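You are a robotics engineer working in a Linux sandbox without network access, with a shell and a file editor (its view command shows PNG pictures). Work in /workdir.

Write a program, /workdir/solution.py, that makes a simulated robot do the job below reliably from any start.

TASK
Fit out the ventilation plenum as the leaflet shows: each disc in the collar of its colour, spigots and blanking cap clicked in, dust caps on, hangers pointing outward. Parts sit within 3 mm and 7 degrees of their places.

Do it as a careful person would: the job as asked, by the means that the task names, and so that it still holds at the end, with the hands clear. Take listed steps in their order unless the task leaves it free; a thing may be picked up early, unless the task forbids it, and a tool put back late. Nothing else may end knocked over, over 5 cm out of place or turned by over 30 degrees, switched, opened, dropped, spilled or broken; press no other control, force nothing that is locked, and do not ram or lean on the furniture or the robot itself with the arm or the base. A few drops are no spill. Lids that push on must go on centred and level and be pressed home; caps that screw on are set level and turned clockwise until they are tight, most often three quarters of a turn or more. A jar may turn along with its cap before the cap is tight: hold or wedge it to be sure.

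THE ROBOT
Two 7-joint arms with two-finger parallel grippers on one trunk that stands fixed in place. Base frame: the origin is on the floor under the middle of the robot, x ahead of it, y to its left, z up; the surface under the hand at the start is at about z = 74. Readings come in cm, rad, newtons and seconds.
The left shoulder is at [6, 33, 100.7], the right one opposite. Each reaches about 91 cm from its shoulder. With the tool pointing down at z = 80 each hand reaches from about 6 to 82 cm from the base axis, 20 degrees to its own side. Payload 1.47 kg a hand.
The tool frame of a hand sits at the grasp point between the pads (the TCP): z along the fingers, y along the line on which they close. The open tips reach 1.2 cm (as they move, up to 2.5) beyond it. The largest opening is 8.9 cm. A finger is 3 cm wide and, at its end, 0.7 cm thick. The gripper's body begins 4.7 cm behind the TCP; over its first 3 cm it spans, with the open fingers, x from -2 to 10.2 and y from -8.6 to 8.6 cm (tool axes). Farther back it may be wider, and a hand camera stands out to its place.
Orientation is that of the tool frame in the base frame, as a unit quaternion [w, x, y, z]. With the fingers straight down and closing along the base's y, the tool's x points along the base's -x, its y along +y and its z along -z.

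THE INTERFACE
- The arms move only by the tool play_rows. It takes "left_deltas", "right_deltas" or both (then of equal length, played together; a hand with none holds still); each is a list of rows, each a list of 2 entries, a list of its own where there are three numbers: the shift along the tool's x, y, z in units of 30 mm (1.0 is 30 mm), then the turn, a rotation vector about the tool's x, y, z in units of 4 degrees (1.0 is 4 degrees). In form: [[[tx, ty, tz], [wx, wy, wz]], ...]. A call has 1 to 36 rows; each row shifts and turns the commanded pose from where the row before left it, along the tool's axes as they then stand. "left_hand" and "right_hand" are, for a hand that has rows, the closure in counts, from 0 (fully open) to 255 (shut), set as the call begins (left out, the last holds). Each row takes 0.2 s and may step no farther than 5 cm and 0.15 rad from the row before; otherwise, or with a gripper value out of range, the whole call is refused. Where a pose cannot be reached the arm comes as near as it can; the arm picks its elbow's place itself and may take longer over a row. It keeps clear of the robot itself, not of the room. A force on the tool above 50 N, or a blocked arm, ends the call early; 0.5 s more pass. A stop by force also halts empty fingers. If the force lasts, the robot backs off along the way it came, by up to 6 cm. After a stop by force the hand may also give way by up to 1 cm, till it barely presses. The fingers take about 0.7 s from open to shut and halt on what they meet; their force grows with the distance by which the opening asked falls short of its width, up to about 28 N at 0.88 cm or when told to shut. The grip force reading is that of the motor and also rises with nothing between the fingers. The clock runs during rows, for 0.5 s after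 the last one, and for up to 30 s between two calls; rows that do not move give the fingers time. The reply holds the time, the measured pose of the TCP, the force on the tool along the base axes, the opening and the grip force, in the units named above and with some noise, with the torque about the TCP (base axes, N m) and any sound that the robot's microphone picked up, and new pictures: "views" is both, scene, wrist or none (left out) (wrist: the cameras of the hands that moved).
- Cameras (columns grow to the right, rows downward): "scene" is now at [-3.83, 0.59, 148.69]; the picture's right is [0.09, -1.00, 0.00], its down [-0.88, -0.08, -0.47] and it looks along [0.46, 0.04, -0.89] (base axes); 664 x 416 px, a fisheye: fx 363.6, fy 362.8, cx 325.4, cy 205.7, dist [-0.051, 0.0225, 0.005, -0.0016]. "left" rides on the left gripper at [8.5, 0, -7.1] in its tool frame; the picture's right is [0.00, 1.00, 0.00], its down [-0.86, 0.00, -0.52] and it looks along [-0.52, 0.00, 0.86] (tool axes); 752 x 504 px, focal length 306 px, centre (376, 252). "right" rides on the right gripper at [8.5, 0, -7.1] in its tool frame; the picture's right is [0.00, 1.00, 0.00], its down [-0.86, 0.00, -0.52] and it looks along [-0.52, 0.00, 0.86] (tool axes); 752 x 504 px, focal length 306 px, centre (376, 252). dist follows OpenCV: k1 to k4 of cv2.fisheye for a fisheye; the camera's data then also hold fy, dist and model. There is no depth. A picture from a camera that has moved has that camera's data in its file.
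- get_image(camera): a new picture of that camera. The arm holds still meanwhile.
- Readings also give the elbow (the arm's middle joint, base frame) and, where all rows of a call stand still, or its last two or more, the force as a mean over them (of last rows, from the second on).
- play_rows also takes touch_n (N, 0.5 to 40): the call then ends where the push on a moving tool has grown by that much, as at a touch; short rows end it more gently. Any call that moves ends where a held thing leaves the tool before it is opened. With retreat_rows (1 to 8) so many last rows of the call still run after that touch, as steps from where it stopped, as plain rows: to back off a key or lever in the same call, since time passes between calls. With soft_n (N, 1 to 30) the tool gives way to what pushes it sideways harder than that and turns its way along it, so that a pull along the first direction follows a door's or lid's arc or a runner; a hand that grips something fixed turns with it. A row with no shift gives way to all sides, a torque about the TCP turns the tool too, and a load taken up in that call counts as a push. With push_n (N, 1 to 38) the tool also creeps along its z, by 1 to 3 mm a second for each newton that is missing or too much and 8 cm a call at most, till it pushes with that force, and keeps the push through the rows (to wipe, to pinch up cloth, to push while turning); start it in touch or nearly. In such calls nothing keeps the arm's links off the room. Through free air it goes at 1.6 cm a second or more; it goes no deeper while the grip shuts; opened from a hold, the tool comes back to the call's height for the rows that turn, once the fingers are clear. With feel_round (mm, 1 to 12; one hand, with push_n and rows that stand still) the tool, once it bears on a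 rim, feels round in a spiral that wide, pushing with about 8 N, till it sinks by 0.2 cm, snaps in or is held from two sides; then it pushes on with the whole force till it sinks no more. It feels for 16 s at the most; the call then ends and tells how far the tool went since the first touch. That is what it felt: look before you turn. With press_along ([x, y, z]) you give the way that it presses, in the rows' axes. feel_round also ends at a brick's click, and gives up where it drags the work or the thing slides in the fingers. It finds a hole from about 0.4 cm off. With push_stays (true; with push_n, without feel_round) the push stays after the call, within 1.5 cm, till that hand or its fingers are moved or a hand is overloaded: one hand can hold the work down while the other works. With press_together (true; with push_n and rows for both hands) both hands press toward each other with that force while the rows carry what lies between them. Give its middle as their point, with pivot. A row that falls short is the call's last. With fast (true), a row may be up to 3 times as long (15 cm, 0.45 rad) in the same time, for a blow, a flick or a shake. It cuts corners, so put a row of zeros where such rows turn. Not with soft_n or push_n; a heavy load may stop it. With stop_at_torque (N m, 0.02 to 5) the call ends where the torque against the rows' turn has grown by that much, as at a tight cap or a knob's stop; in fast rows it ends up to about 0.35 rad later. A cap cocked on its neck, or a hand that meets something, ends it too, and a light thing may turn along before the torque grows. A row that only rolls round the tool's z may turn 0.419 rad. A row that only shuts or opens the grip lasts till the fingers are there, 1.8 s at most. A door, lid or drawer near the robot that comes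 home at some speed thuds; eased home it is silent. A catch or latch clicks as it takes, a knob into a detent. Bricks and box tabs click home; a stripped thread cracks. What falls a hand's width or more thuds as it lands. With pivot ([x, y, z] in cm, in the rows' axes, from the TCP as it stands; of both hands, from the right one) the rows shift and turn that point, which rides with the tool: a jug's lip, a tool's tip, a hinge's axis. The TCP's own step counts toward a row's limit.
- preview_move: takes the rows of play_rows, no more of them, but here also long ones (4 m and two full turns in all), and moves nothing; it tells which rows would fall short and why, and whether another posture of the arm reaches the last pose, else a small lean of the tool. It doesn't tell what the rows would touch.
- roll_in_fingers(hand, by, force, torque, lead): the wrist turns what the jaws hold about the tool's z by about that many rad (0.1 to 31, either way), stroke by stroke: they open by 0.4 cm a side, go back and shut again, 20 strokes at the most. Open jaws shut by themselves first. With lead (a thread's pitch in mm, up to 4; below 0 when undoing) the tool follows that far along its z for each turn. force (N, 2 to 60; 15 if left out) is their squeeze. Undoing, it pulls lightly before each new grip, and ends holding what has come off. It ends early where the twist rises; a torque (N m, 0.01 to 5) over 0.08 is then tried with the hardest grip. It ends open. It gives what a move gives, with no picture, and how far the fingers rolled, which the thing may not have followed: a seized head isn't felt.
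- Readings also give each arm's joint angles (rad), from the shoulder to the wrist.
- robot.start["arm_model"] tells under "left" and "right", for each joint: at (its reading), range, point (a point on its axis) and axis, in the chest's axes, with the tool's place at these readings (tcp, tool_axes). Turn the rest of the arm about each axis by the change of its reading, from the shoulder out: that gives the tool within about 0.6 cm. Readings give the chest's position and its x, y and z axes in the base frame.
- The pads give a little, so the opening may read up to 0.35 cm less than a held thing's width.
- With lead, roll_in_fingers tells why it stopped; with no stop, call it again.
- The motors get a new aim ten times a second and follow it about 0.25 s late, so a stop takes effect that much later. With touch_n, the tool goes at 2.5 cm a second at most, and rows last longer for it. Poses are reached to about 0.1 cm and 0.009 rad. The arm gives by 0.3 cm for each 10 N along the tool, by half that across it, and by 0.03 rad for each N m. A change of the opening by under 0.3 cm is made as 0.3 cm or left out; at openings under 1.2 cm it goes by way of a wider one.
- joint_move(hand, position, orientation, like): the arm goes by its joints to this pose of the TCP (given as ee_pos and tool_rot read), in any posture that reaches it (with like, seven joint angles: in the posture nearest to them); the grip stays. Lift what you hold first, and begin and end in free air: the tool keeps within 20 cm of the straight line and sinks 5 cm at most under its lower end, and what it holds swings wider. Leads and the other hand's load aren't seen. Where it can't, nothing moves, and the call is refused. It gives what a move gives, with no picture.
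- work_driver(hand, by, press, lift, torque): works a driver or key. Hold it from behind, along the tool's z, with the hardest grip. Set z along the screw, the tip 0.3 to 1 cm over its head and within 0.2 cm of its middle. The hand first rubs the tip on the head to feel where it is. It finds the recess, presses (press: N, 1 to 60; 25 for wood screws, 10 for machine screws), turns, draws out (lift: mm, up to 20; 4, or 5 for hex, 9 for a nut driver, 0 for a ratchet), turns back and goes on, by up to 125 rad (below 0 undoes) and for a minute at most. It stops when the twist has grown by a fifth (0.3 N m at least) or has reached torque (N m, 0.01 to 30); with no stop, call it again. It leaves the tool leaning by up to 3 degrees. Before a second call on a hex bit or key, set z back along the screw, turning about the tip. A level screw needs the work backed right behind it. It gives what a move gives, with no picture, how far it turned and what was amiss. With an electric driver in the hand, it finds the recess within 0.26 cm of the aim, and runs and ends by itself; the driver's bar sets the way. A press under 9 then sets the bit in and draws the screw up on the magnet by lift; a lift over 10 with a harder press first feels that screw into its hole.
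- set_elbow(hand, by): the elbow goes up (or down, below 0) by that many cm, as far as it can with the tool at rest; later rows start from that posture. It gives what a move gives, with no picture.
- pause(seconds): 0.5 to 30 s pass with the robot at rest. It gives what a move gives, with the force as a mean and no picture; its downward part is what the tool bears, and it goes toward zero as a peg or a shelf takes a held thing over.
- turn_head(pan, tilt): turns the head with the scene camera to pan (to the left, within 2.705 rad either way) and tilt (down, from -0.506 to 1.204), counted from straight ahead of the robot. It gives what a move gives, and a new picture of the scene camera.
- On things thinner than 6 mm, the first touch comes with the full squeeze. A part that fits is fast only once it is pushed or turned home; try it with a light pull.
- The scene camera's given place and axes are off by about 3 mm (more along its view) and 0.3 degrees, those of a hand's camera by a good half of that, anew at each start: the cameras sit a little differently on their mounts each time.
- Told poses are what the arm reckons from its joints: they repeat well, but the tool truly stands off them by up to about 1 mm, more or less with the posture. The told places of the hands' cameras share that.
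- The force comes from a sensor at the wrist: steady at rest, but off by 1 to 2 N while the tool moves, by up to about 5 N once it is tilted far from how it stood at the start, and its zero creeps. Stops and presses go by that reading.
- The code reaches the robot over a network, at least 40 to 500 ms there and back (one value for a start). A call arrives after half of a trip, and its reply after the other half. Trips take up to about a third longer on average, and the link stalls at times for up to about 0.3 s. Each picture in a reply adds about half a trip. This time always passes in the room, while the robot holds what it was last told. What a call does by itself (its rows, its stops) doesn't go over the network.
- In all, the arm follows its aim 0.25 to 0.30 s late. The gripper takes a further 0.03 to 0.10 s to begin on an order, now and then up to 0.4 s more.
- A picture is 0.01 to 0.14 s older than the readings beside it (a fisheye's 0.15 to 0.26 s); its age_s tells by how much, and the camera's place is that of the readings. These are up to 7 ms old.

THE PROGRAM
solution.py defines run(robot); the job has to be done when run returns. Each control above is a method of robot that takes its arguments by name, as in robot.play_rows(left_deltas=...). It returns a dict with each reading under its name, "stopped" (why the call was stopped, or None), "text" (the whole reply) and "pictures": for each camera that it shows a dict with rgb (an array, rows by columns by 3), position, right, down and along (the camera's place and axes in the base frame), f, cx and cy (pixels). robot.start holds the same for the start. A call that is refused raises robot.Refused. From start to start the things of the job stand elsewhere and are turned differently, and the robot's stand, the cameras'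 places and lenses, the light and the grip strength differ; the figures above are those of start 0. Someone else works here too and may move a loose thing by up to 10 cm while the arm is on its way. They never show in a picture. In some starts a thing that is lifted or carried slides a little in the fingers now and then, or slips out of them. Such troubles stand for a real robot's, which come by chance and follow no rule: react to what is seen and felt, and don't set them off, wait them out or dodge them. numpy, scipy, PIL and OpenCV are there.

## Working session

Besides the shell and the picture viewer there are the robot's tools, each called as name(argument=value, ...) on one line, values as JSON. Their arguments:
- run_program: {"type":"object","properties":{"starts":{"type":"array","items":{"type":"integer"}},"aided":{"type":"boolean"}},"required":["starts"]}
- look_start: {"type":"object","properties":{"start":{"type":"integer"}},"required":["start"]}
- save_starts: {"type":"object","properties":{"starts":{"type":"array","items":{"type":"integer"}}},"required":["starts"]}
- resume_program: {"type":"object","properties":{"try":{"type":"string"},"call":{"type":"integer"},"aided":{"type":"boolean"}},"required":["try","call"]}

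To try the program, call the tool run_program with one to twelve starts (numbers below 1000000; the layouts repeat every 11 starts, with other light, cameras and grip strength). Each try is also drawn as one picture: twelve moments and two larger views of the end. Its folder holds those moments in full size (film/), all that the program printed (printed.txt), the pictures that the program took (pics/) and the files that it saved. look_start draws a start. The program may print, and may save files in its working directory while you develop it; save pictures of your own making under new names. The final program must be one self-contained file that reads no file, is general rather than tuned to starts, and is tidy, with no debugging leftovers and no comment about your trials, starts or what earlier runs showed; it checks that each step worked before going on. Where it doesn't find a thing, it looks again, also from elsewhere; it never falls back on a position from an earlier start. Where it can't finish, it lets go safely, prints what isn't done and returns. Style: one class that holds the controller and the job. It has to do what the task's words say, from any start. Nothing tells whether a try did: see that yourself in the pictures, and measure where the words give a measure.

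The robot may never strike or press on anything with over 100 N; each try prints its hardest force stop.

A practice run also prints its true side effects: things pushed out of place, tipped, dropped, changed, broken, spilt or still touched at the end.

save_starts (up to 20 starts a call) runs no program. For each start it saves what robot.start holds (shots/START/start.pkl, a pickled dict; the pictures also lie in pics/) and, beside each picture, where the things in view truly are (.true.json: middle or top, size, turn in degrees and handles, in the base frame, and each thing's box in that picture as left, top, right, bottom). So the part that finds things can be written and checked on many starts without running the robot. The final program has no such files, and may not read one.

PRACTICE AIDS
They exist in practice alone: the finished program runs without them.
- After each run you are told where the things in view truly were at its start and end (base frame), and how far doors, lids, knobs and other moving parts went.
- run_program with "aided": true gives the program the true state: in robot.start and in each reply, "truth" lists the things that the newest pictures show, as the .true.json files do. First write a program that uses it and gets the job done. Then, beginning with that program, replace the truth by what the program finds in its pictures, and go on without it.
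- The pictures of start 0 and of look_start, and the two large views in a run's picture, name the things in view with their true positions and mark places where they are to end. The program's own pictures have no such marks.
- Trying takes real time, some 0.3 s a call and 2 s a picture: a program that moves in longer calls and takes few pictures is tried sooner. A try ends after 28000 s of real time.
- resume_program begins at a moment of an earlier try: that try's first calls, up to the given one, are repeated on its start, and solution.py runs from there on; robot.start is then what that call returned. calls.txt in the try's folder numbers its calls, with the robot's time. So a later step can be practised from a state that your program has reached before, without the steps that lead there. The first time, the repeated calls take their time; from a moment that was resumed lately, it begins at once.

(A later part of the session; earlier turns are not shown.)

```bash
cd /workdir && cat src/20_vision.py src/30_maps.py
```

```text
# ---------------------------------------------------------------- pictures

# Hues as log(R / B) and log(G / sqrt(R B)), counted from the hue of the bench top.
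HUES = {"bench": (0, 0), "grey": (-0.21, 0), "wood": (0.27, 0.05), "red": (0.75, -0.42), "orange": (0.95, 0.03),
        "yellow": (0.9, 0.42), "green": (-0.28, 0.5), "blue": (-0.9, -0.1), "purple": (-0.47, -0.48)}
DISC_COLOURS = ("orange", "yellow", "green", "blue", "purple")
CHANNELS = np.array([[1 / 3, 1 / 3, 1 / 3], [1, 0, -1], [-0.5, 1, -0.5]], np.float32)
SUBLEVELS = 64


def log_levels(colours):
    """Log brightness and the two hues of each pixel."""
    return cv2.transform(np.log(colours / np.float32(SUBLEVELS) + 16), CHANNELS)


def develop(picture, hand, tool, opening, mount):
    """A view: smoothed colours, the strength and direction of edges, the pixels clear of the hand, and the camera."""
    colours = cv2.GaussianBlur(picture["rgb"].astype(np.int16) * SUBLEVELS, (0, 0), 0.7)
    levels = log_levels(colours)
    dx, dy = (cv2.Sobel(levels, cv2.CV_32F, *order, scale=1 / 8) for order in ((1, 0), (0, 1)))
    xx, yy, xy = (cv2.GaussianBlur(np.einsum("ijk,ijk->ij", a, b), (0, 0), 0.7)
                  for a, b in ((dx, dx), (dy, dy), (dx, dy)))
    grain = np.dstack([xx - yy, 2 * xy]) / (xx + yy + 0.03 ** 2)[..., None]
    told = pose(picture["position"], np.array([picture[axis] for axis in ("right", "down", "along")]).T)
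    told = pose(told[:3, 3], turn_of(told))
    view = Record(colours=colours, grain=(grain * 127).astype(np.int8), hand=hand, tool=tool, told=told,
                  camera=told @ mount, focal=picture["f"], centre=np.array([picture["cx"], picture["cy"]]) - 0.5)
    covered = np.zeros(levels.shape[:2], np.uint8)
    for solid in fingers(round(opening, 1), round(opening, 1)).solids:
        corners = apply(tool, np.maximum(solid.corners, (-99, -99, -6)))
        cv2.fillConvexPoly(covered, cv2.convexHull(project(view, corners).astype(np.int32)), 1)
    covered[:1] = covered[-1:] = covered[:, :1] = covered[:, -1:] = 1
    view.free = cv2.dilate(covered, np.ones((9, 9), np.uint8)) == 0
    return view


def project(view, points):
    local = apply(inverse(view.camera), points)
    return local[..., :2] / np.maximum(local[..., 2:], 0.1) * view.focal + view.centre


def lookup(image, pixels):
    """The nearest pixels of an image; those outside it come from its border."""
    columns = (pixels[..., 0] + 0.5).clip(0, image.shape[1] - 1).astype(np.intp)
    rows = (pixels[..., 1] + 0.5).clip(0, image.shape[0] - 1).astype(np.intp)
    return image.reshape(-1, *image.shape[2:]).take(rows * image.shape[1] + columns, axis=0)


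def bench_level(views):
    """Brightness and hue of the bench top: the commonest brownish colour in these views."""
    levels = np.concatenate([log_levels(view.colours[::4, ::4])[view.free[::4, ::4]] for view in views])
    level = np.array([0, 0.27, 0])
    for width in (0.15, 0.12, 0.08):
        level = np.median(levels[np.abs(levels[:, 1:] - level[1:]).max(1) < width], axis=0)
    return level


def sort_colours(view, bench):
    """Give each pixel the number of its nearest hue, and its brightness over that of the bench."""
    levels = log_levels(view.colours) - bench.astype(np.float32)
    nearest = np.full(levels.shape[:2], np.inf, np.float32)
    view.hues = np.zeros(levels.shape[:2], np.uint8)
    for number, (a, b) in enumerate(HUES.values()):
        distance = (levels[..., 1] - a) ** 2 + (levels[..., 2] - b) ** 2
        view.hues[distance < nearest] = number
        nearest = np.minimum(nearest, distance)
    view.brightness = (levels[..., 0] * 50).clip(-127, 127).astype(np.int8)


def showing(view, pixels, colour):
    """Which pixels have a colour; black and white are the dark and the bright greys."""
    if colour in HUES:
        return lookup(view.hues, pixels) == list(HUES).index(colour)
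    brightness = lookup(view.brightness, pixels) / 50
    if colour == "white":
        return (showing(view, pixels, "grey") | showing(view, pixels, "bench")) & (brightness > 0.4)
    return showing(view, pixels, "grey") & (brightness < -0.15)


def colour_share(views, points, colour):
    """For each point, the share of the views that show a colour there."""
    agree, seen = np.zeros(len(points)), np.full(len(points), 1e-6)
    for view in views:
        pixels = project(view, points)
        free = lookup(view.free, pixels)
        agree += showing(view, pixels, colour) & free
        seen += free
    return agree / seen


# ---------------------------------------------------------------- outlines

def outline(view, body, T, others=()):
    """The points of a shape's outline that a view shows, and the normals of the outline in the picture."""
    eye = view.camera[:3, 3]
    sight = apply(inverse(T), eye) - body.edges[:, 0]
    edges = body.edges[(body.edges[:, 2] * sight).sum(1) * (body.edges[:, 3] * sight).sum(1) < 0]
    points, tangents = apply(T, edges[:, 0]), edges[:, 1] @ T[:3, :3].T
    shown = lookup(view.free, project(view, points)) & ~hidden(body, T, points, eye, -0.02)
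    middle = apply(T, body.middle)
    way = unit(eye - middle)
    for other in others:
        apart = apply(other.pose, other.body.middle) - middle
        if np.linalg.norm(apart - way * max(apart @ way, 0)) < body.radius + other.body.radius:
            shown &= ~hidden(other.body, other.pose, points, eye, 0.1)
    points, tangents = points[shown], tangents[shown]
    along = unit(project(view, points + 0.01 * tangents) - project(view, points))
    return points, along[:, ::-1] * (1, -1)


def agreement(view, pixels, normals):
    """From -1 to 1: how clearly the picture has an edge with that normal at each pixel."""
    grain = lookup(view.grain, pixels)
    a, b = normals[..., 0], normals[..., 1]
    return grain[..., 0] * ((a * a - b * b) / 127) + grain[..., 1] * (2 * a * b / 127)


def match_shifts(views, body, T, shifts, others=()):
    """For each shift of a shape from a pose, how well its outline lies on edges in the views."""
    total, count = np.zeros(len(shifts)), 30
    for view in views:
        points, normals = outline(view, body, T, others)
        stride = 1 + len(points) * len(shifts) // 100000
        points, normals = points[::stride], normals[::stride]
        total += agreement(view, project(view, points + shifts[:, None]), normals).sum(1) * stride
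        count += len(points) * stride
    return total / count


def edge_terms(view, body, T, others, reach):
    """Pair the outline's points with picture edges up to reach pixels away.

    Gives the points, how their pixels move across the outline as they move, the misses and the weights.
    """
    points, normals = outline(view, body, T, others)
    if not len(points):
        return Record(points=points, slopes=points, misses=np.zeros(0), weights=np.zeros(0), support=np.zeros(0))
    offsets = np.arange(-reach - 1, reach + 1.1, 0.5)
    probes = project(view, points)[:, None] + normals[:, None] * offsets[:, None]
    profile = cv2.remap(view.colours, probes.astype(np.float32), None, cv2.INTER_LINEAR,
                        borderMode=cv2.BORDER_REPLICATE) @ CHANNELS.T
    change = np.linalg.norm(profile[:, 2:] - profile[:, :-2], axis=2)
    before, here, after = change[:, :-2], change[:, 1:-1], change[:, 2:]
    clarity = agreement(view, probes[:, 2:-2], normals[:, None]).clip(min=0) * ((here >= before) & (here > after))
    best = np.arange(len(points)), (clarity * np.sqrt(here) * np.exp(-(offsets[2:-2] / reach) ** 2)).argmax(1)
    between = (after - before)[best] / np.maximum((2 * here - before - after)[best], 1e-6) / 4
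    misses = offsets[2:-2][best[1]] + between.clip(-0.25, 0.25)
    local = apply(inverse(view.camera), points)
    scale = view.focal / local[:, 2]
    slopes = np.column_stack([normals, -(normals * local[:, :2]).sum(1) / local[:, 2]]) * scale[:, None]
    return Record(points=points, slopes=slopes @ view.camera[:3, :3].T, misses=misses,
                  weights=clarity[best] / (1 + (misses / (0.4 * reach)) ** 2),
                  support=clarity[best] * (np.abs(misses) < 0.8 + 0.04 * scale))


def jacobian(terms, frame):
    """How the outline's pixels move as its points are stepped in a frame."""
    turning = np.cross(terms.points - frame[:3, 3], terms.slopes)
    return np.hstack([terms.slopes @ frame[:3, :3], turning @ frame[:3, :3]])


def stiffness(slack):
    """The weight of a prior that lets a pose shift by slack[:3] cm and turn by slack[3:] degrees."""
    return 1 / np.maximum(np.r_[slack[:3], np.radians(slack[3:])], 1e-5) ** 2


def fit(views, body, T, slack, others=(), frame=None, reaches=(4, 3, 2, 2, 1.5)):
    """Move a shape from a pose onto the edges in the views; gives the pose and the share of its outline seen."""
    frame = pose(apply(T, body.middle)) if frame is None else frame
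    step, prior = np.zeros(6), stiffness(slack)
    for reach in reaches:
        normal, pull, support = np.diag(prior), -prior * step, []
        for view in views:
            terms = edge_terms(view, body, stepped(T, step, frame), others, reach)
            J = jacobian(terms, frame @ pose(step[:3]))
            normal = normal + J.T * terms.weights @ J
            pull = pull + J.T * terms.weights @ terms.misses
            support.extend(terms.support)
        step = step + np.linalg.solve(normal, pull)
    return stepped(T, step, frame), sum(support) / (len(support) + 10)


def calibrate(views, T, mounts):
    """Fit the plenum's pose and the errors of both cameras' mounts together; gives the pose and the mounts."""
    hands = list(mounts)
    prior = np.concatenate([stiffness((5, 5, 0.1, 0, 0, 10))] + [stiffness((0.03, 0.03, 0.05, 0.04, 0.04, 0.04))] * 2)
    steps = np.concatenate([np.zeros(6)] + [np.r_[mounts[hand][:3, 3], turn_of(mounts[hand])] for hand in hands])
    steps[2] = T[2, 3] - BENCH_HEIGHT
    start = lifted(T, -steps[2])
    for reach in (7, 6, 5, 4, 3, 2, 2, 1.5):
        normal, pull = np.diag(prior), -prior * steps
        for view in views:
            terms = edge_terms(view, PLENUM, T, (), reach)
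            J, column = np.zeros((len(terms.points), 18)), 6 + 6 * hands.index(view.hand)
            J[:, :6], J[:, column:column + 6] = jacobian(terms, T), -jacobian(terms, view.camera)
            normal = normal + J.T * terms.weights @ J
            pull = pull + J.T * terms.weights @ terms.misses
        steps = steps + np.linalg.solve(normal, pull)
        T = start @ pose(steps[:3], steps[3:6])
        mounts = {hand: pose(step[:3], step[3:]) for hand, step in zip(hands, steps[6:].reshape(2, 6))}
        for view in views:
            view.camera = view.told @ mounts[view.hand]
    return T, mounts


# ---------------------------------------------------------------- maps of the bench

CELL = 0.3
MAP_ORIGIN, MAP_SIZE = np.array([5.0, -90.0]), (600, 370)


def cells_of(points):
    """Map coordinates, as the column and row of a picture, of points in the base frame."""
    return (np.asarray(points)[..., :2] - MAP_ORIGIN) / CELL


def points_of(mask, height):
    return np.column_stack([np.column_stack([columns, rows]) * CELL + MAP_ORIGIN, np.full(len(rows), height)])


def paint(image, points, value):
    """Fill the convex hull of points on a map."""
    hull = cv2.convexHull(np.round(cells_of(points) * 16).astype(np.int32))
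    return cv2.fillConvexPoly(image, hull, float(value), shift=4)


def region(points):
    return paint(np.zeros(MAP_SIZE, np.uint8), points, 1) > 0


def brush(radius):
    return cv2.getStructuringElement(cv2.MORPH_ELLIPSE, (2 * round(radius / CELL) + 1,) * 2)


def grown(mask, radius):
    """A mask grown by a radius, or shrunk if that is negative."""
    return (cv2.dilate if radius > 0 else cv2.erode)(mask.astype(np.uint8), brush(abs(radius))) > 0


def patches(mask):
    """The connected parts of a mask, the largest first."""
    _, labels, stats, _ = cv2.connectedComponentsWithStats(mask.astype(np.uint8))
    return (labels == number + 1 for number in np.argsort(-stats[1:, cv2.CC_STAT_AREA]))


def colour_map(views, colour, area, height):
    shares = np.zeros(MAP_SIZE, np.float32)
    shares[area] = colour_share(views, points_of(area, height), colour)
    return shares


def height_map(things, ground, omit=None):
    """The ground raised to the tops of the things' solids, without the solids that stand centred on omit."""
    outlines = [apply(thing.pose, solid.corners) for thing in things for solid in thing.body.solids]
    heights = np.zeros(MAP_SIZE, np.float32)
    for corners in sorted(outlines, key=lambda corners: corners[:, 2].max()):
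        if omit is None or np.linalg.norm(corners.mean(0)[:2] - omit[:2, 3]) > 0.5:
            paint(heights, corners, corners[:, 2].max())
    return np.maximum(heights, ground)


def headroom(heights, tools, points):
    """For each pose, how far the lowest of the points that ride with it stands over a height map."""
    room = []
    for first in range(0, len(tools), 100):
        moved = apply(tools[first:first + 100], points)
        room.extend((moved[..., 2] - lookup(heights, cells_of(moved))).min(1))
    return np.array(room)


# ---------------------------------------------------------------- finding things

def find_plenum(views):
    """The plenum's pose from its pattern of coloured collars, or None."""
    area = region(grid((20, 95), (-55, 55)))
    shares = [colour_map(views, colour, area, BENCH_HEIGHT + COLLAR_TOP - 0.4) for colour in DISC_COLOURS]
    ring = brush(3.1).astype(np.float32)
    ring[3:-3, 3:-3] -= brush(2.2)
    rings = np.max([cv2.filter2D(share, -1, ring / ring.sum()) for share in shares], axis=0)
    places = points_of(grown(rings > 0.25, 12) & area, BENCH_HEIGHT)
    if not len(places):
        return None
    found = []
    for heading in range(-88, 90, 4):
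        offsets = apply(spin("z", heading), [(*centre, 0) for centre in COLLARS])
        score = lookup(rings, cells_of(places[:, None] + offsets)).sum(1)
        found.append((score.max(), pose(places[score.argmax()]) @ spin("z", heading)))
    T = max(found, key=lambda item: item[0])[1]
    T, support = fit(views, PLENUM, T, (1, 1, 0.1, 0, 0, 3), reaches=(8, 6, 6, 5, 5, 4))
    return T if support > 0.2 else None


def find_bench(views, area, plenum):
    """The bench top, as the hull of its colour around the plenum."""
    top = grown(grown(colour_map(views, "bench", area, plenum[2, 3]) > 0.55, -1.5), 1.5)
    top |= grown(region(apply(plenum, PLENUM.corners)), 8)
    return region(points_of(next(patches(grown(top, 3))) & top & ~grown(region(apply(plenum, PLENUM.corners)), 8), 0))


def find_leaflet(views, area, level):
    """The leaflet as a stair of blocks behind its foot line, or None."""
    sheet = grown(grown(colour_map(views, "white", area, level) > 0.6, 1.5), -3)
    sheet = grown(next(patches(sheet), sheet), 1.5)
    if sheet.sum() * CELL ** 2 < 100:
        return None
    hull = cv2.convexHull(points_of(sheet, 0)[:, :2].astype(np.float32))
    corners = cv2.approxPolyDP(hull, 1.2, True)[:, 0].astype(float)
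    a, b = min(zip(corners, np.roll(corners, -1, axis=0)), key=lambda side: side[1][1] - side[0][1])
    half, slope = np.linalg.norm(b - a) / 2 + 1.5, math.tan(math.radians(LEAFLET_LEAN))
    steps = [block((height * slope, 20), (-half, half), (0, min(height + 2.5, LEAFLET_HEIGHT)), 50)
             for height in np.arange(0, LEAFLET_HEIGHT, 2.5)]
    heading = math.degrees(math.atan2(b[0] - a[0], a[1] - b[1]))
    return Record(body=shape(*steps), pose=pose((*(a + b) / 2, level)) @ spin("z", heading))


def clearest(views, point, others, count):
    """The nearest few views that show a point."""
    def shows(view):
        eye = view.camera[:3, 3]
        return lookup(view.free, project(view, point)) and not any(
            hidden(other.body, other.pose, point[None], eye, 0)[0] for other in others)
    return sorted(filter(shows, views), key=lambda view: np.linalg.norm(view.camera[:3, 3] - point))[:count]


def find_things(views, kind, colour, area, level, others):
    """Fitted poses and their support for the things of a kind and colour in an area, the best first."""
    tinted = colour_map(views, colour, area, level + kind.probe) > 0.4
    tinted = grown(tinted, 0.3) & grown(grown(tinted, -0.3), 0.6)
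    found = []
    for patch in patches(grown(grown(tinted, 2), -3) & area):
        places = points_of(patch, level)
        middle = places.mean(0)
        near = clearest(views, middle + UP * kind.probe, others, 4)
        if not near:
            continue
        scores = np.array([match_shifts(near, kind.body, pose(middle) @ rest, places - middle) for rest in kind.rests])
        while scores.max() > 0.18:
            rest, place = np.unravel_index(scores.argmax(), scores.shape)
            found.append(fit(near, kind.body, pose(places[place]) @ kind.rests[rest], kind.slack, others))
            scores[:, np.linalg.norm(places - places[place], axis=1) < 4] = 0
    return sorted(found, key=lambda item: -item[1])
```

```bash
cd /workdir && cat kin.py base.py lib.py t9.py
```

```text
import numpy as np, math
from scipy.spatial.transform import Rotation as Rot
def axrot(a,t):
    x,y,z=a;c=math.cos(t);s=math.sin(t);C=1-c
    return np.array([[c+x*x*C,x*y*C-z*s,x*z*C+y*s],[y*x*C+z*s,c+y*y*C,y*z*C-x*s],[z*x*C-y*s,z*y*C+x*s,c+z*z*C]])
def rotvec(R):
    v=np.array([R[2,1]-R[1,2],R[0,2]-R[2,0],R[1,0]-R[0,1]])/2
    s=np.linalg.norm(v);c=(np.trace(R)-1)/2
    if s<1e-6: return v if c>0 else Rot.from_matrix(R).as_rotvec()
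    return v/s*math.atan2(s,c)
class Arm:
    def __init__(s,start,h):
        m=start['arm_model'][h];C=np.array(start['chest axes']).T;o=np.array(start['chest position'])
        s.at=np.array(m['at']);s.lim=np.array(m['range']);s.pt=np.array(m['point'])@C.T+o
        s.ax=np.array(m['axis'])@C.T;s.ax/=np.linalg.norm(s.ax,axis=1)[:,None]
        s.tcp=C@np.array(m['tcp'])+o;s.R=C@Rot.from_matrix(np.array(m['tool_axes']).T).as_matrix()
    def fk(s,q):
        R=np.eye(3);t=np.zeros(3);P=np.empty((7,3));A=np.empty((7,3))
        for i in range(7):
            P[i]=R@s.pt[i]+t;A[i]=R@s.ax[i]
            R=R@axrot(s.ax[i],q[i]-s.at[i]);t=P[i]-R@s.pt[i]
        return R@s.tcp+t,R@s.R,P,A
    def ik(s,p,R,q,it=60):
        q=np.array(q,float)
        for k in range(it):
            p1,R1,P,A=s.fk(q)
            e=np.r_[(p-p1)/30,rotvec(R@R1.T)]
            J=np.r_[np.cross(A,p1-P).T/30,A.T]
            Ji=J.T@np.linalg.inv(J@J.T+1e-4*np.eye(6))
            g=np.zeros(7);g[2]=-q[2]*.5;g[4]=-q[4]*.1
            n=(np.eye(7)-Ji@J)@g*(k<it-15)
            dq=Ji@e+n
            m=np.abs(dq).max()
            if m>.4:dq*=.4/m
            q=q+dq
            q[6]=(q[6]+np.pi)%(2*np.pi)-np.pi
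            q[:6]=np.clip(q[:6],s.lim[:6,0],s.lim[:6,1])
            if m<2e-4:break
        return q,np.linalg.norm(e)*30
import numpy as np, cv2, pickle, math, time
from scipy.spatial.transform import Rotation as Rot

DOWN = np.array([[-1.,0,0],[0,1,0],[0,0,-1]])
CAM_P = np.array([8.5,0,-7.1])
CAM_R = np.array([[0,1,0],[-0.856,0,-0.517],[-0.517,0,0.856]]).T
def Rz(a): return Rot.from_euler('z',a,degrees=True).as_matrix()
def Ry(a): return Rot.from_euler('y',a,degrees=True).as_matrix()
def Rx(a): return Rot.from_euler('x',a,degrees=True).as_matrix()
def q2R(q): return Rot.from_quat([q[1],q[2],q[3],q[0]]).as_matrix()
def R2q(R):
    q=Rot.from_matrix(R).as_quat(); return [float(q[3]),float(q[0]),float(q[1]),float(q[2])]
class B:
    def __init__(s,robot):
        s.r=robot; s.st=dict(robot.start); s.n=0; s.saved={}
    def upd(s,rep):
        s.st.update(rep); s.rep=rep
        if rep.get('stopped'): print('STOP',rep['stopped'])
        return rep
    def pose(s,h): return np.array(s.st[h+'_ee_pos'],float), q2R(s.st[h+'_tool_rot'])
    def rows(s,p0,R0,p1,R1,step=4.0,rs=0.13):
        rv=Rot.from_matrix(R0.T@R1).as_rotvec()
        n=max(1,int(math.ceil(max(np.linalg.norm(p1-p0)/step,np.linalg.norm(rv)/rs))))
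        out=[];R=R0
        for i in range(n):
            out.append([list(map(float,R.T@(p1-p0)/n/3)),list(map(float,np.degrees(rv)/n/4))])
            R=R@Rot.from_rotvec(rv/n).as_matrix()
        return out
    def go(s,h,p,R=None,grip=None,step=4.0,**kw):
        p0,R0=s.pose(h); R=R0 if R is None else R
        rows=s.rows(p0,R0,np.array(p,float),R,step)
        for i in range(0,len(rows),36):
            a={h+'_deltas':rows[i:i+36]}
            if grip is not None: a[h+'_hand']=grip
            rep=s.upd(s.r.play_rows(**a,**kw))
        p1,R1=s.pose(h)
        print(h,'go',np.round(p,2),'err',np.round(p1-p,2),round(np.degrees(Rot.from_matrix(R.T@R1).magnitude()),2),'F',s.st[h+'_contact_force'],'w',s.st[h+'_grip_width'],'q',np.round(s.st[h+'_joint angles'],2),'t',s.st['time_s'])
        return rep
    def cam_at(s,h,target,dist,az,el):
        # camera looks at target from dist; az: heading of the view; el: angle from straight down
        R=Rz(az)@Ry(-(el-31.1))@DOWN
        along=R@CAM_R[:,2]
        c=np.array(target,float)-dist*along
        return c-R@CAM_P,R
    def snap(s,h,name):
        rep=s.upd(s.r.get_image(camera=h))
        p=rep['pictures'][h]
        pickle.dump(dict(pic=p,truth=rep.get('truth'),st={k:v for k,v in s.st.items() if k not in('pictures','arm_model','truth')}),open(name+'.pkl','wb'))
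        cv2.imwrite(name+'.png',p['rgb'][:,:,::-1])
        return p
    def jm(s,h,p,R):
        a=Arm(s.r.start,h);p=np.array(p,float)
        sh=a.pt[0];az=math.atan2(p[1]-sh[1],p[0]-sh[0])*a.ax[0][2]
        q,e=a.ik(p,R,[az,0,0,1.5,0,1.5,0])
        try:
            s.upd(s.r.joint_move(hand=h,position=list(map(float,p)),orientation=R2q(R),like=list(map(float,q))))
        except s.r.Refused as x:
            print('REFUSED',x,e,q);return False
        p1,R1=s.pose(h)
        print(h,'jm',np.round(p,2),'err',np.round(p1-p,2),round(np.degrees(Rot.from_matrix(R.T@R1).magnitude()),2),'F',s.st[h+'_contact_force'],'q',np.round(q,2),np.round(s.st[h+'_joint angles'],2),'t',s.st['time_s'])
        return True
    def grip(s,h,c,n=1):
        s.upd(s.r.play_rows(**{h+'_deltas':[[[0,0,0],[0,0,0]]]*n,h+'_hand':c}))
        print(h,'grip',c,s.st[h+'_grip_width'],s.st[h+'_grasp_force'],s.st['time_s'])
    def path(s,h,p,R,step=4.5,rs=0.14):
        a=Arm(s.r.start,h);p0,R0=s.pose(h);p=np.array(p,float);q0=np.array(s.st[h+'_joint angles'])
        def split(R):
            z=R[:,2];ax=np.cross([0,0,-1],z);n=np.linalg.norm(ax);sw=ax/n*math.atan2(n,-z[2]) if n>1e-9 else ax
            Q=Rot.from_rotvec(-sw).as_matrix()@R@DOWN.T
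            return sw,math.atan2(Q[1,0],Q[0,0])
        s0,y0=split(R0);s1,y1=split(R)
        d=(y1-y0+np.pi)%(2*np.pi)-np.pi
        az=lambda x:math.atan2(x[1]-a.pt[0][1],x[0]-a.pt[0][0])
        j=q0[6]*a.ax[0][2]-(d-(az(p)-az(p0)))
        if abs(j)>np.pi: d+=2*np.pi*np.sign(j)
        n=max(1,int(math.ceil(max(np.linalg.norm(p-p0)/step,(abs(d)+np.linalg.norm(s1-s0))/rs))))
        P=[(p0+(p-p0)*t,Rot.from_rotvec(s0+(s1-s0)*t).as_matrix()@Rz(np.degrees(y0+d*t))@DOWN) for t in np.linspace(0,1,n+1)]
        return [[list(map(float,A[1].T@(B_[0]-A[0])/3)),list(map(float,np.degrees(rotvec(A[1].T@B_[1]))/4))] for A,B_ in zip(P,P[1:])]
    def mv(s,goals,grips={},**kw):
        rows={h:s.path(h,*g,**({'step':9,'rs':.35} if kw.get('fast') else {})) for h,g in goals.items()};n=max(map(len,rows.values()))
        for h in rows: rows[h]+=[[[0,0,0],[0,0,0]]]*(n-len(rows[h]))
        for i in range(0,n,36):
            s.upd(s.r.play_rows(**{h+'_deltas':r[i:i+36] for h,r in rows.items()},**{h+'_hand':g for h,g in grips.items()},**kw))
        for h,(p,R) in goals.items():
            p1,R1=s.pose(h)
            print(h,'mv',n,np.round(p,2),'err',np.round(p1-p,2),round(np.degrees(Rot.from_matrix(R.T@R1).magnitude()),2),'w',s.st[h+'_grip_width'],'q',np.round(s.st[h+'_joint angles'],2),'t',s.st['time_s'])
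import glob,pickle,os,time,sys
exec(''.join(open(f).read() for f in sorted(glob.glob('/workdir/src/*.py'))))
np.set_printoptions(precision=2,suppress=True,linewidth=200)
def q2T(p,q):
    q=np.array(q,float);q/=np.linalg.norm(q);s=np.linalg.norm(q[1:]);return pose(p,q[1:]/max(s,1e-12)*2*math.atan2(s,q[0]))
def load(f,hand=None,mount=np.eye(4)):
    D=pickle.load(open(f,'rb'));st=D['st']
    hand=hand or min(('left','right'),key=lambda h:abs(np.linalg.norm(np.array(st[h+'_ee_pos'])-D['pic']['position'])-11.08))
    v=develop(D['pic'],hand,q2T(st[hand+'_ee_pos'],st[hand+'_tool_rot']),st[hand+'_grip_width'],mount);v.rgb=D['pic']['rgb'];v.truth=D.get('truth');return v
def draw(v,items,c=None,w=400,h=400,S=3,others=(),mask=False):
    c=project(v,apply(items[0][1],items[0][0].middle)) if c is None else np.array(c)
    rgb=v.rgb.copy()
    if mask: rgb[~v.free,2]=120
    M=np.array([[S,0,w/2-c[0]*S],[0,S,h/2-c[1]*S]]);im=cv2.warpAffine(rgb,M,(w,h),flags=cv2.INTER_CUBIC)
    for b,T in items:
        t=edge_terms(v,b,T,others,1.5)
        for u,s in zip(project(v,t.points),t.support):
            q=np.int32(np.round(M@[u[0],u[1],1]))
            if 0<=q[0]<w-1 and 0<=q[1]<h-1: im[q[1]:q[1]+2,q[0]:q[0]+2]=(0,255,255) if s>.4 else (255,0,255)
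    return im
def sheet(f,ims,cols):
    ims=list(ims)+[ims[0]*0]*(-len(ims)%cols)
    cv2.imwrite(f,np.vstack([np.hstack(ims[i:i+cols]) for i in range(0,len(ims),cols)])[:,:,::-1])
def yaw(T): return math.degrees(math.atan2(T[1,0],T[0,0]))
def truth_pose(t):
    n=t['name'];b=DISC if 'disc' in n else DUST_CAP if 'dust' in n else BLANKING_CAP if 'black' in n else SPIGOT if 'spig' in n else HANGER
    R=spin('z',t['yaw'])@spin('y',t['tilt']);return b,pose(t['centre'])@R@pose(-(b.middle if b is not HANGER else np.array([1.5,0,4.25])))
from lib import *
ims=[]
for k in map(int,sys.argv[1:]):
    t0=time.time()
    vs=[load(f) for f in sorted(glob.glob(f'runs/005_start{k}/s_*.pkl'))]
    for h in('left','right'):
        b=bench_level([v for v in vs if v.hand==h])
        for v in vs:
            if v.hand==h: sort_colours(v,b)
    T=find_plenum([vs[0],vs[3]]);T0=T
    T,m=calibrate(vs,T,dict(left=np.eye(4),right=np.eye(4)));print(k,'plenum',T[:3,3],round(yaw(T),2),(T0-T)[:2,3],round(fit(vs,PLENUM,T,(.1,)*6,reaches=(2,))[1],2),[np.r_[m[h][:3,3],np.degrees(turn_of(m[h]))] for h in m],round(time.time()-t0,1))
    area=region(apply(T,grid((-35,45),(-75,75),[0])));bench=find_bench(vs,area,T);P=Record(body=PLENUM,pose=T)
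    free=bench&~grown(region(apply(T,PLENUM.solids[0].corners)),.3)
    L=find_leaflet(vs,free&~grown(region(apply(T,PLENUM.corners)),5),74);print('  leaflet',L.pose[:3,3],round(yaw(L.pose),1),L.body.corners[:,1].max()*2-3)
    free&=~grown(region(apply(L.pose,L.body.corners)),1)
    truth={(t['name'],tuple(t['centre'])):t for v in vs for t in v.truth or []};things=[P,L];out=[]
    for name,col,n in [('rack','wood',1)]+[('disc',c,1) for c in DISC_COLOURS]+[('dust cap','red',5),('spigot','grey',5),('blanking cap','black',1),('hanger','grey',2)]:
        t1=time.time();f=find_things(vs,KINDS[name],col,free,74,[P]);s=f'{col} {name} {time.time()-t1:.1f}s:'
        for i,(Q,sup) in enumerate(f):
            b=KINDS[name].body;c=apply(Q,b.middle if name!='hanger' else (1.5,0,4.25))
            tt=min([t for t in truth.values() if name in t['name']],key=lambda t:np.linalg.norm(t['centre']-c),default=None)
            e=np.linalg.norm(tt['centre']-c) if tt else -1;per={'disc':60,'hanger':360,'spigot':1}.get(name,180)
            s+=f' {sup:.2f}/{e:.1f}'+(f"/{(yaw(Q@spin('y',-tilt_of(Q)))-tt['yaw']+per/2)%per-per/2:.0f}" if tt and per>1 and e<2 else '')+(f"/t{tilt_of(Q):.0f},{tt['tilt']}" if name=='hanger' and tt and e<2 else '')
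            if i<n and sup>.3:
                things.append(Record(body=b,pose=Q))
                if name in('spigot','blanking cap'): free&=~region(apply(Q,circle(3.5,16)))
        out.append(s)
    print('  ',' | '.join(out),round(time.time()-t0,1))
    H=height_map(things,np.where(bench,74,70).astype(np.float32));ims.append(cv2.applyColorMap(np.clip((H-70)*14,0,255).astype(np.uint8),cv2.COLORMAP_TURBO).transpose(1,0,2)[::-1,::-1,::-1])
sheet('v/a.png',ims,3)
```

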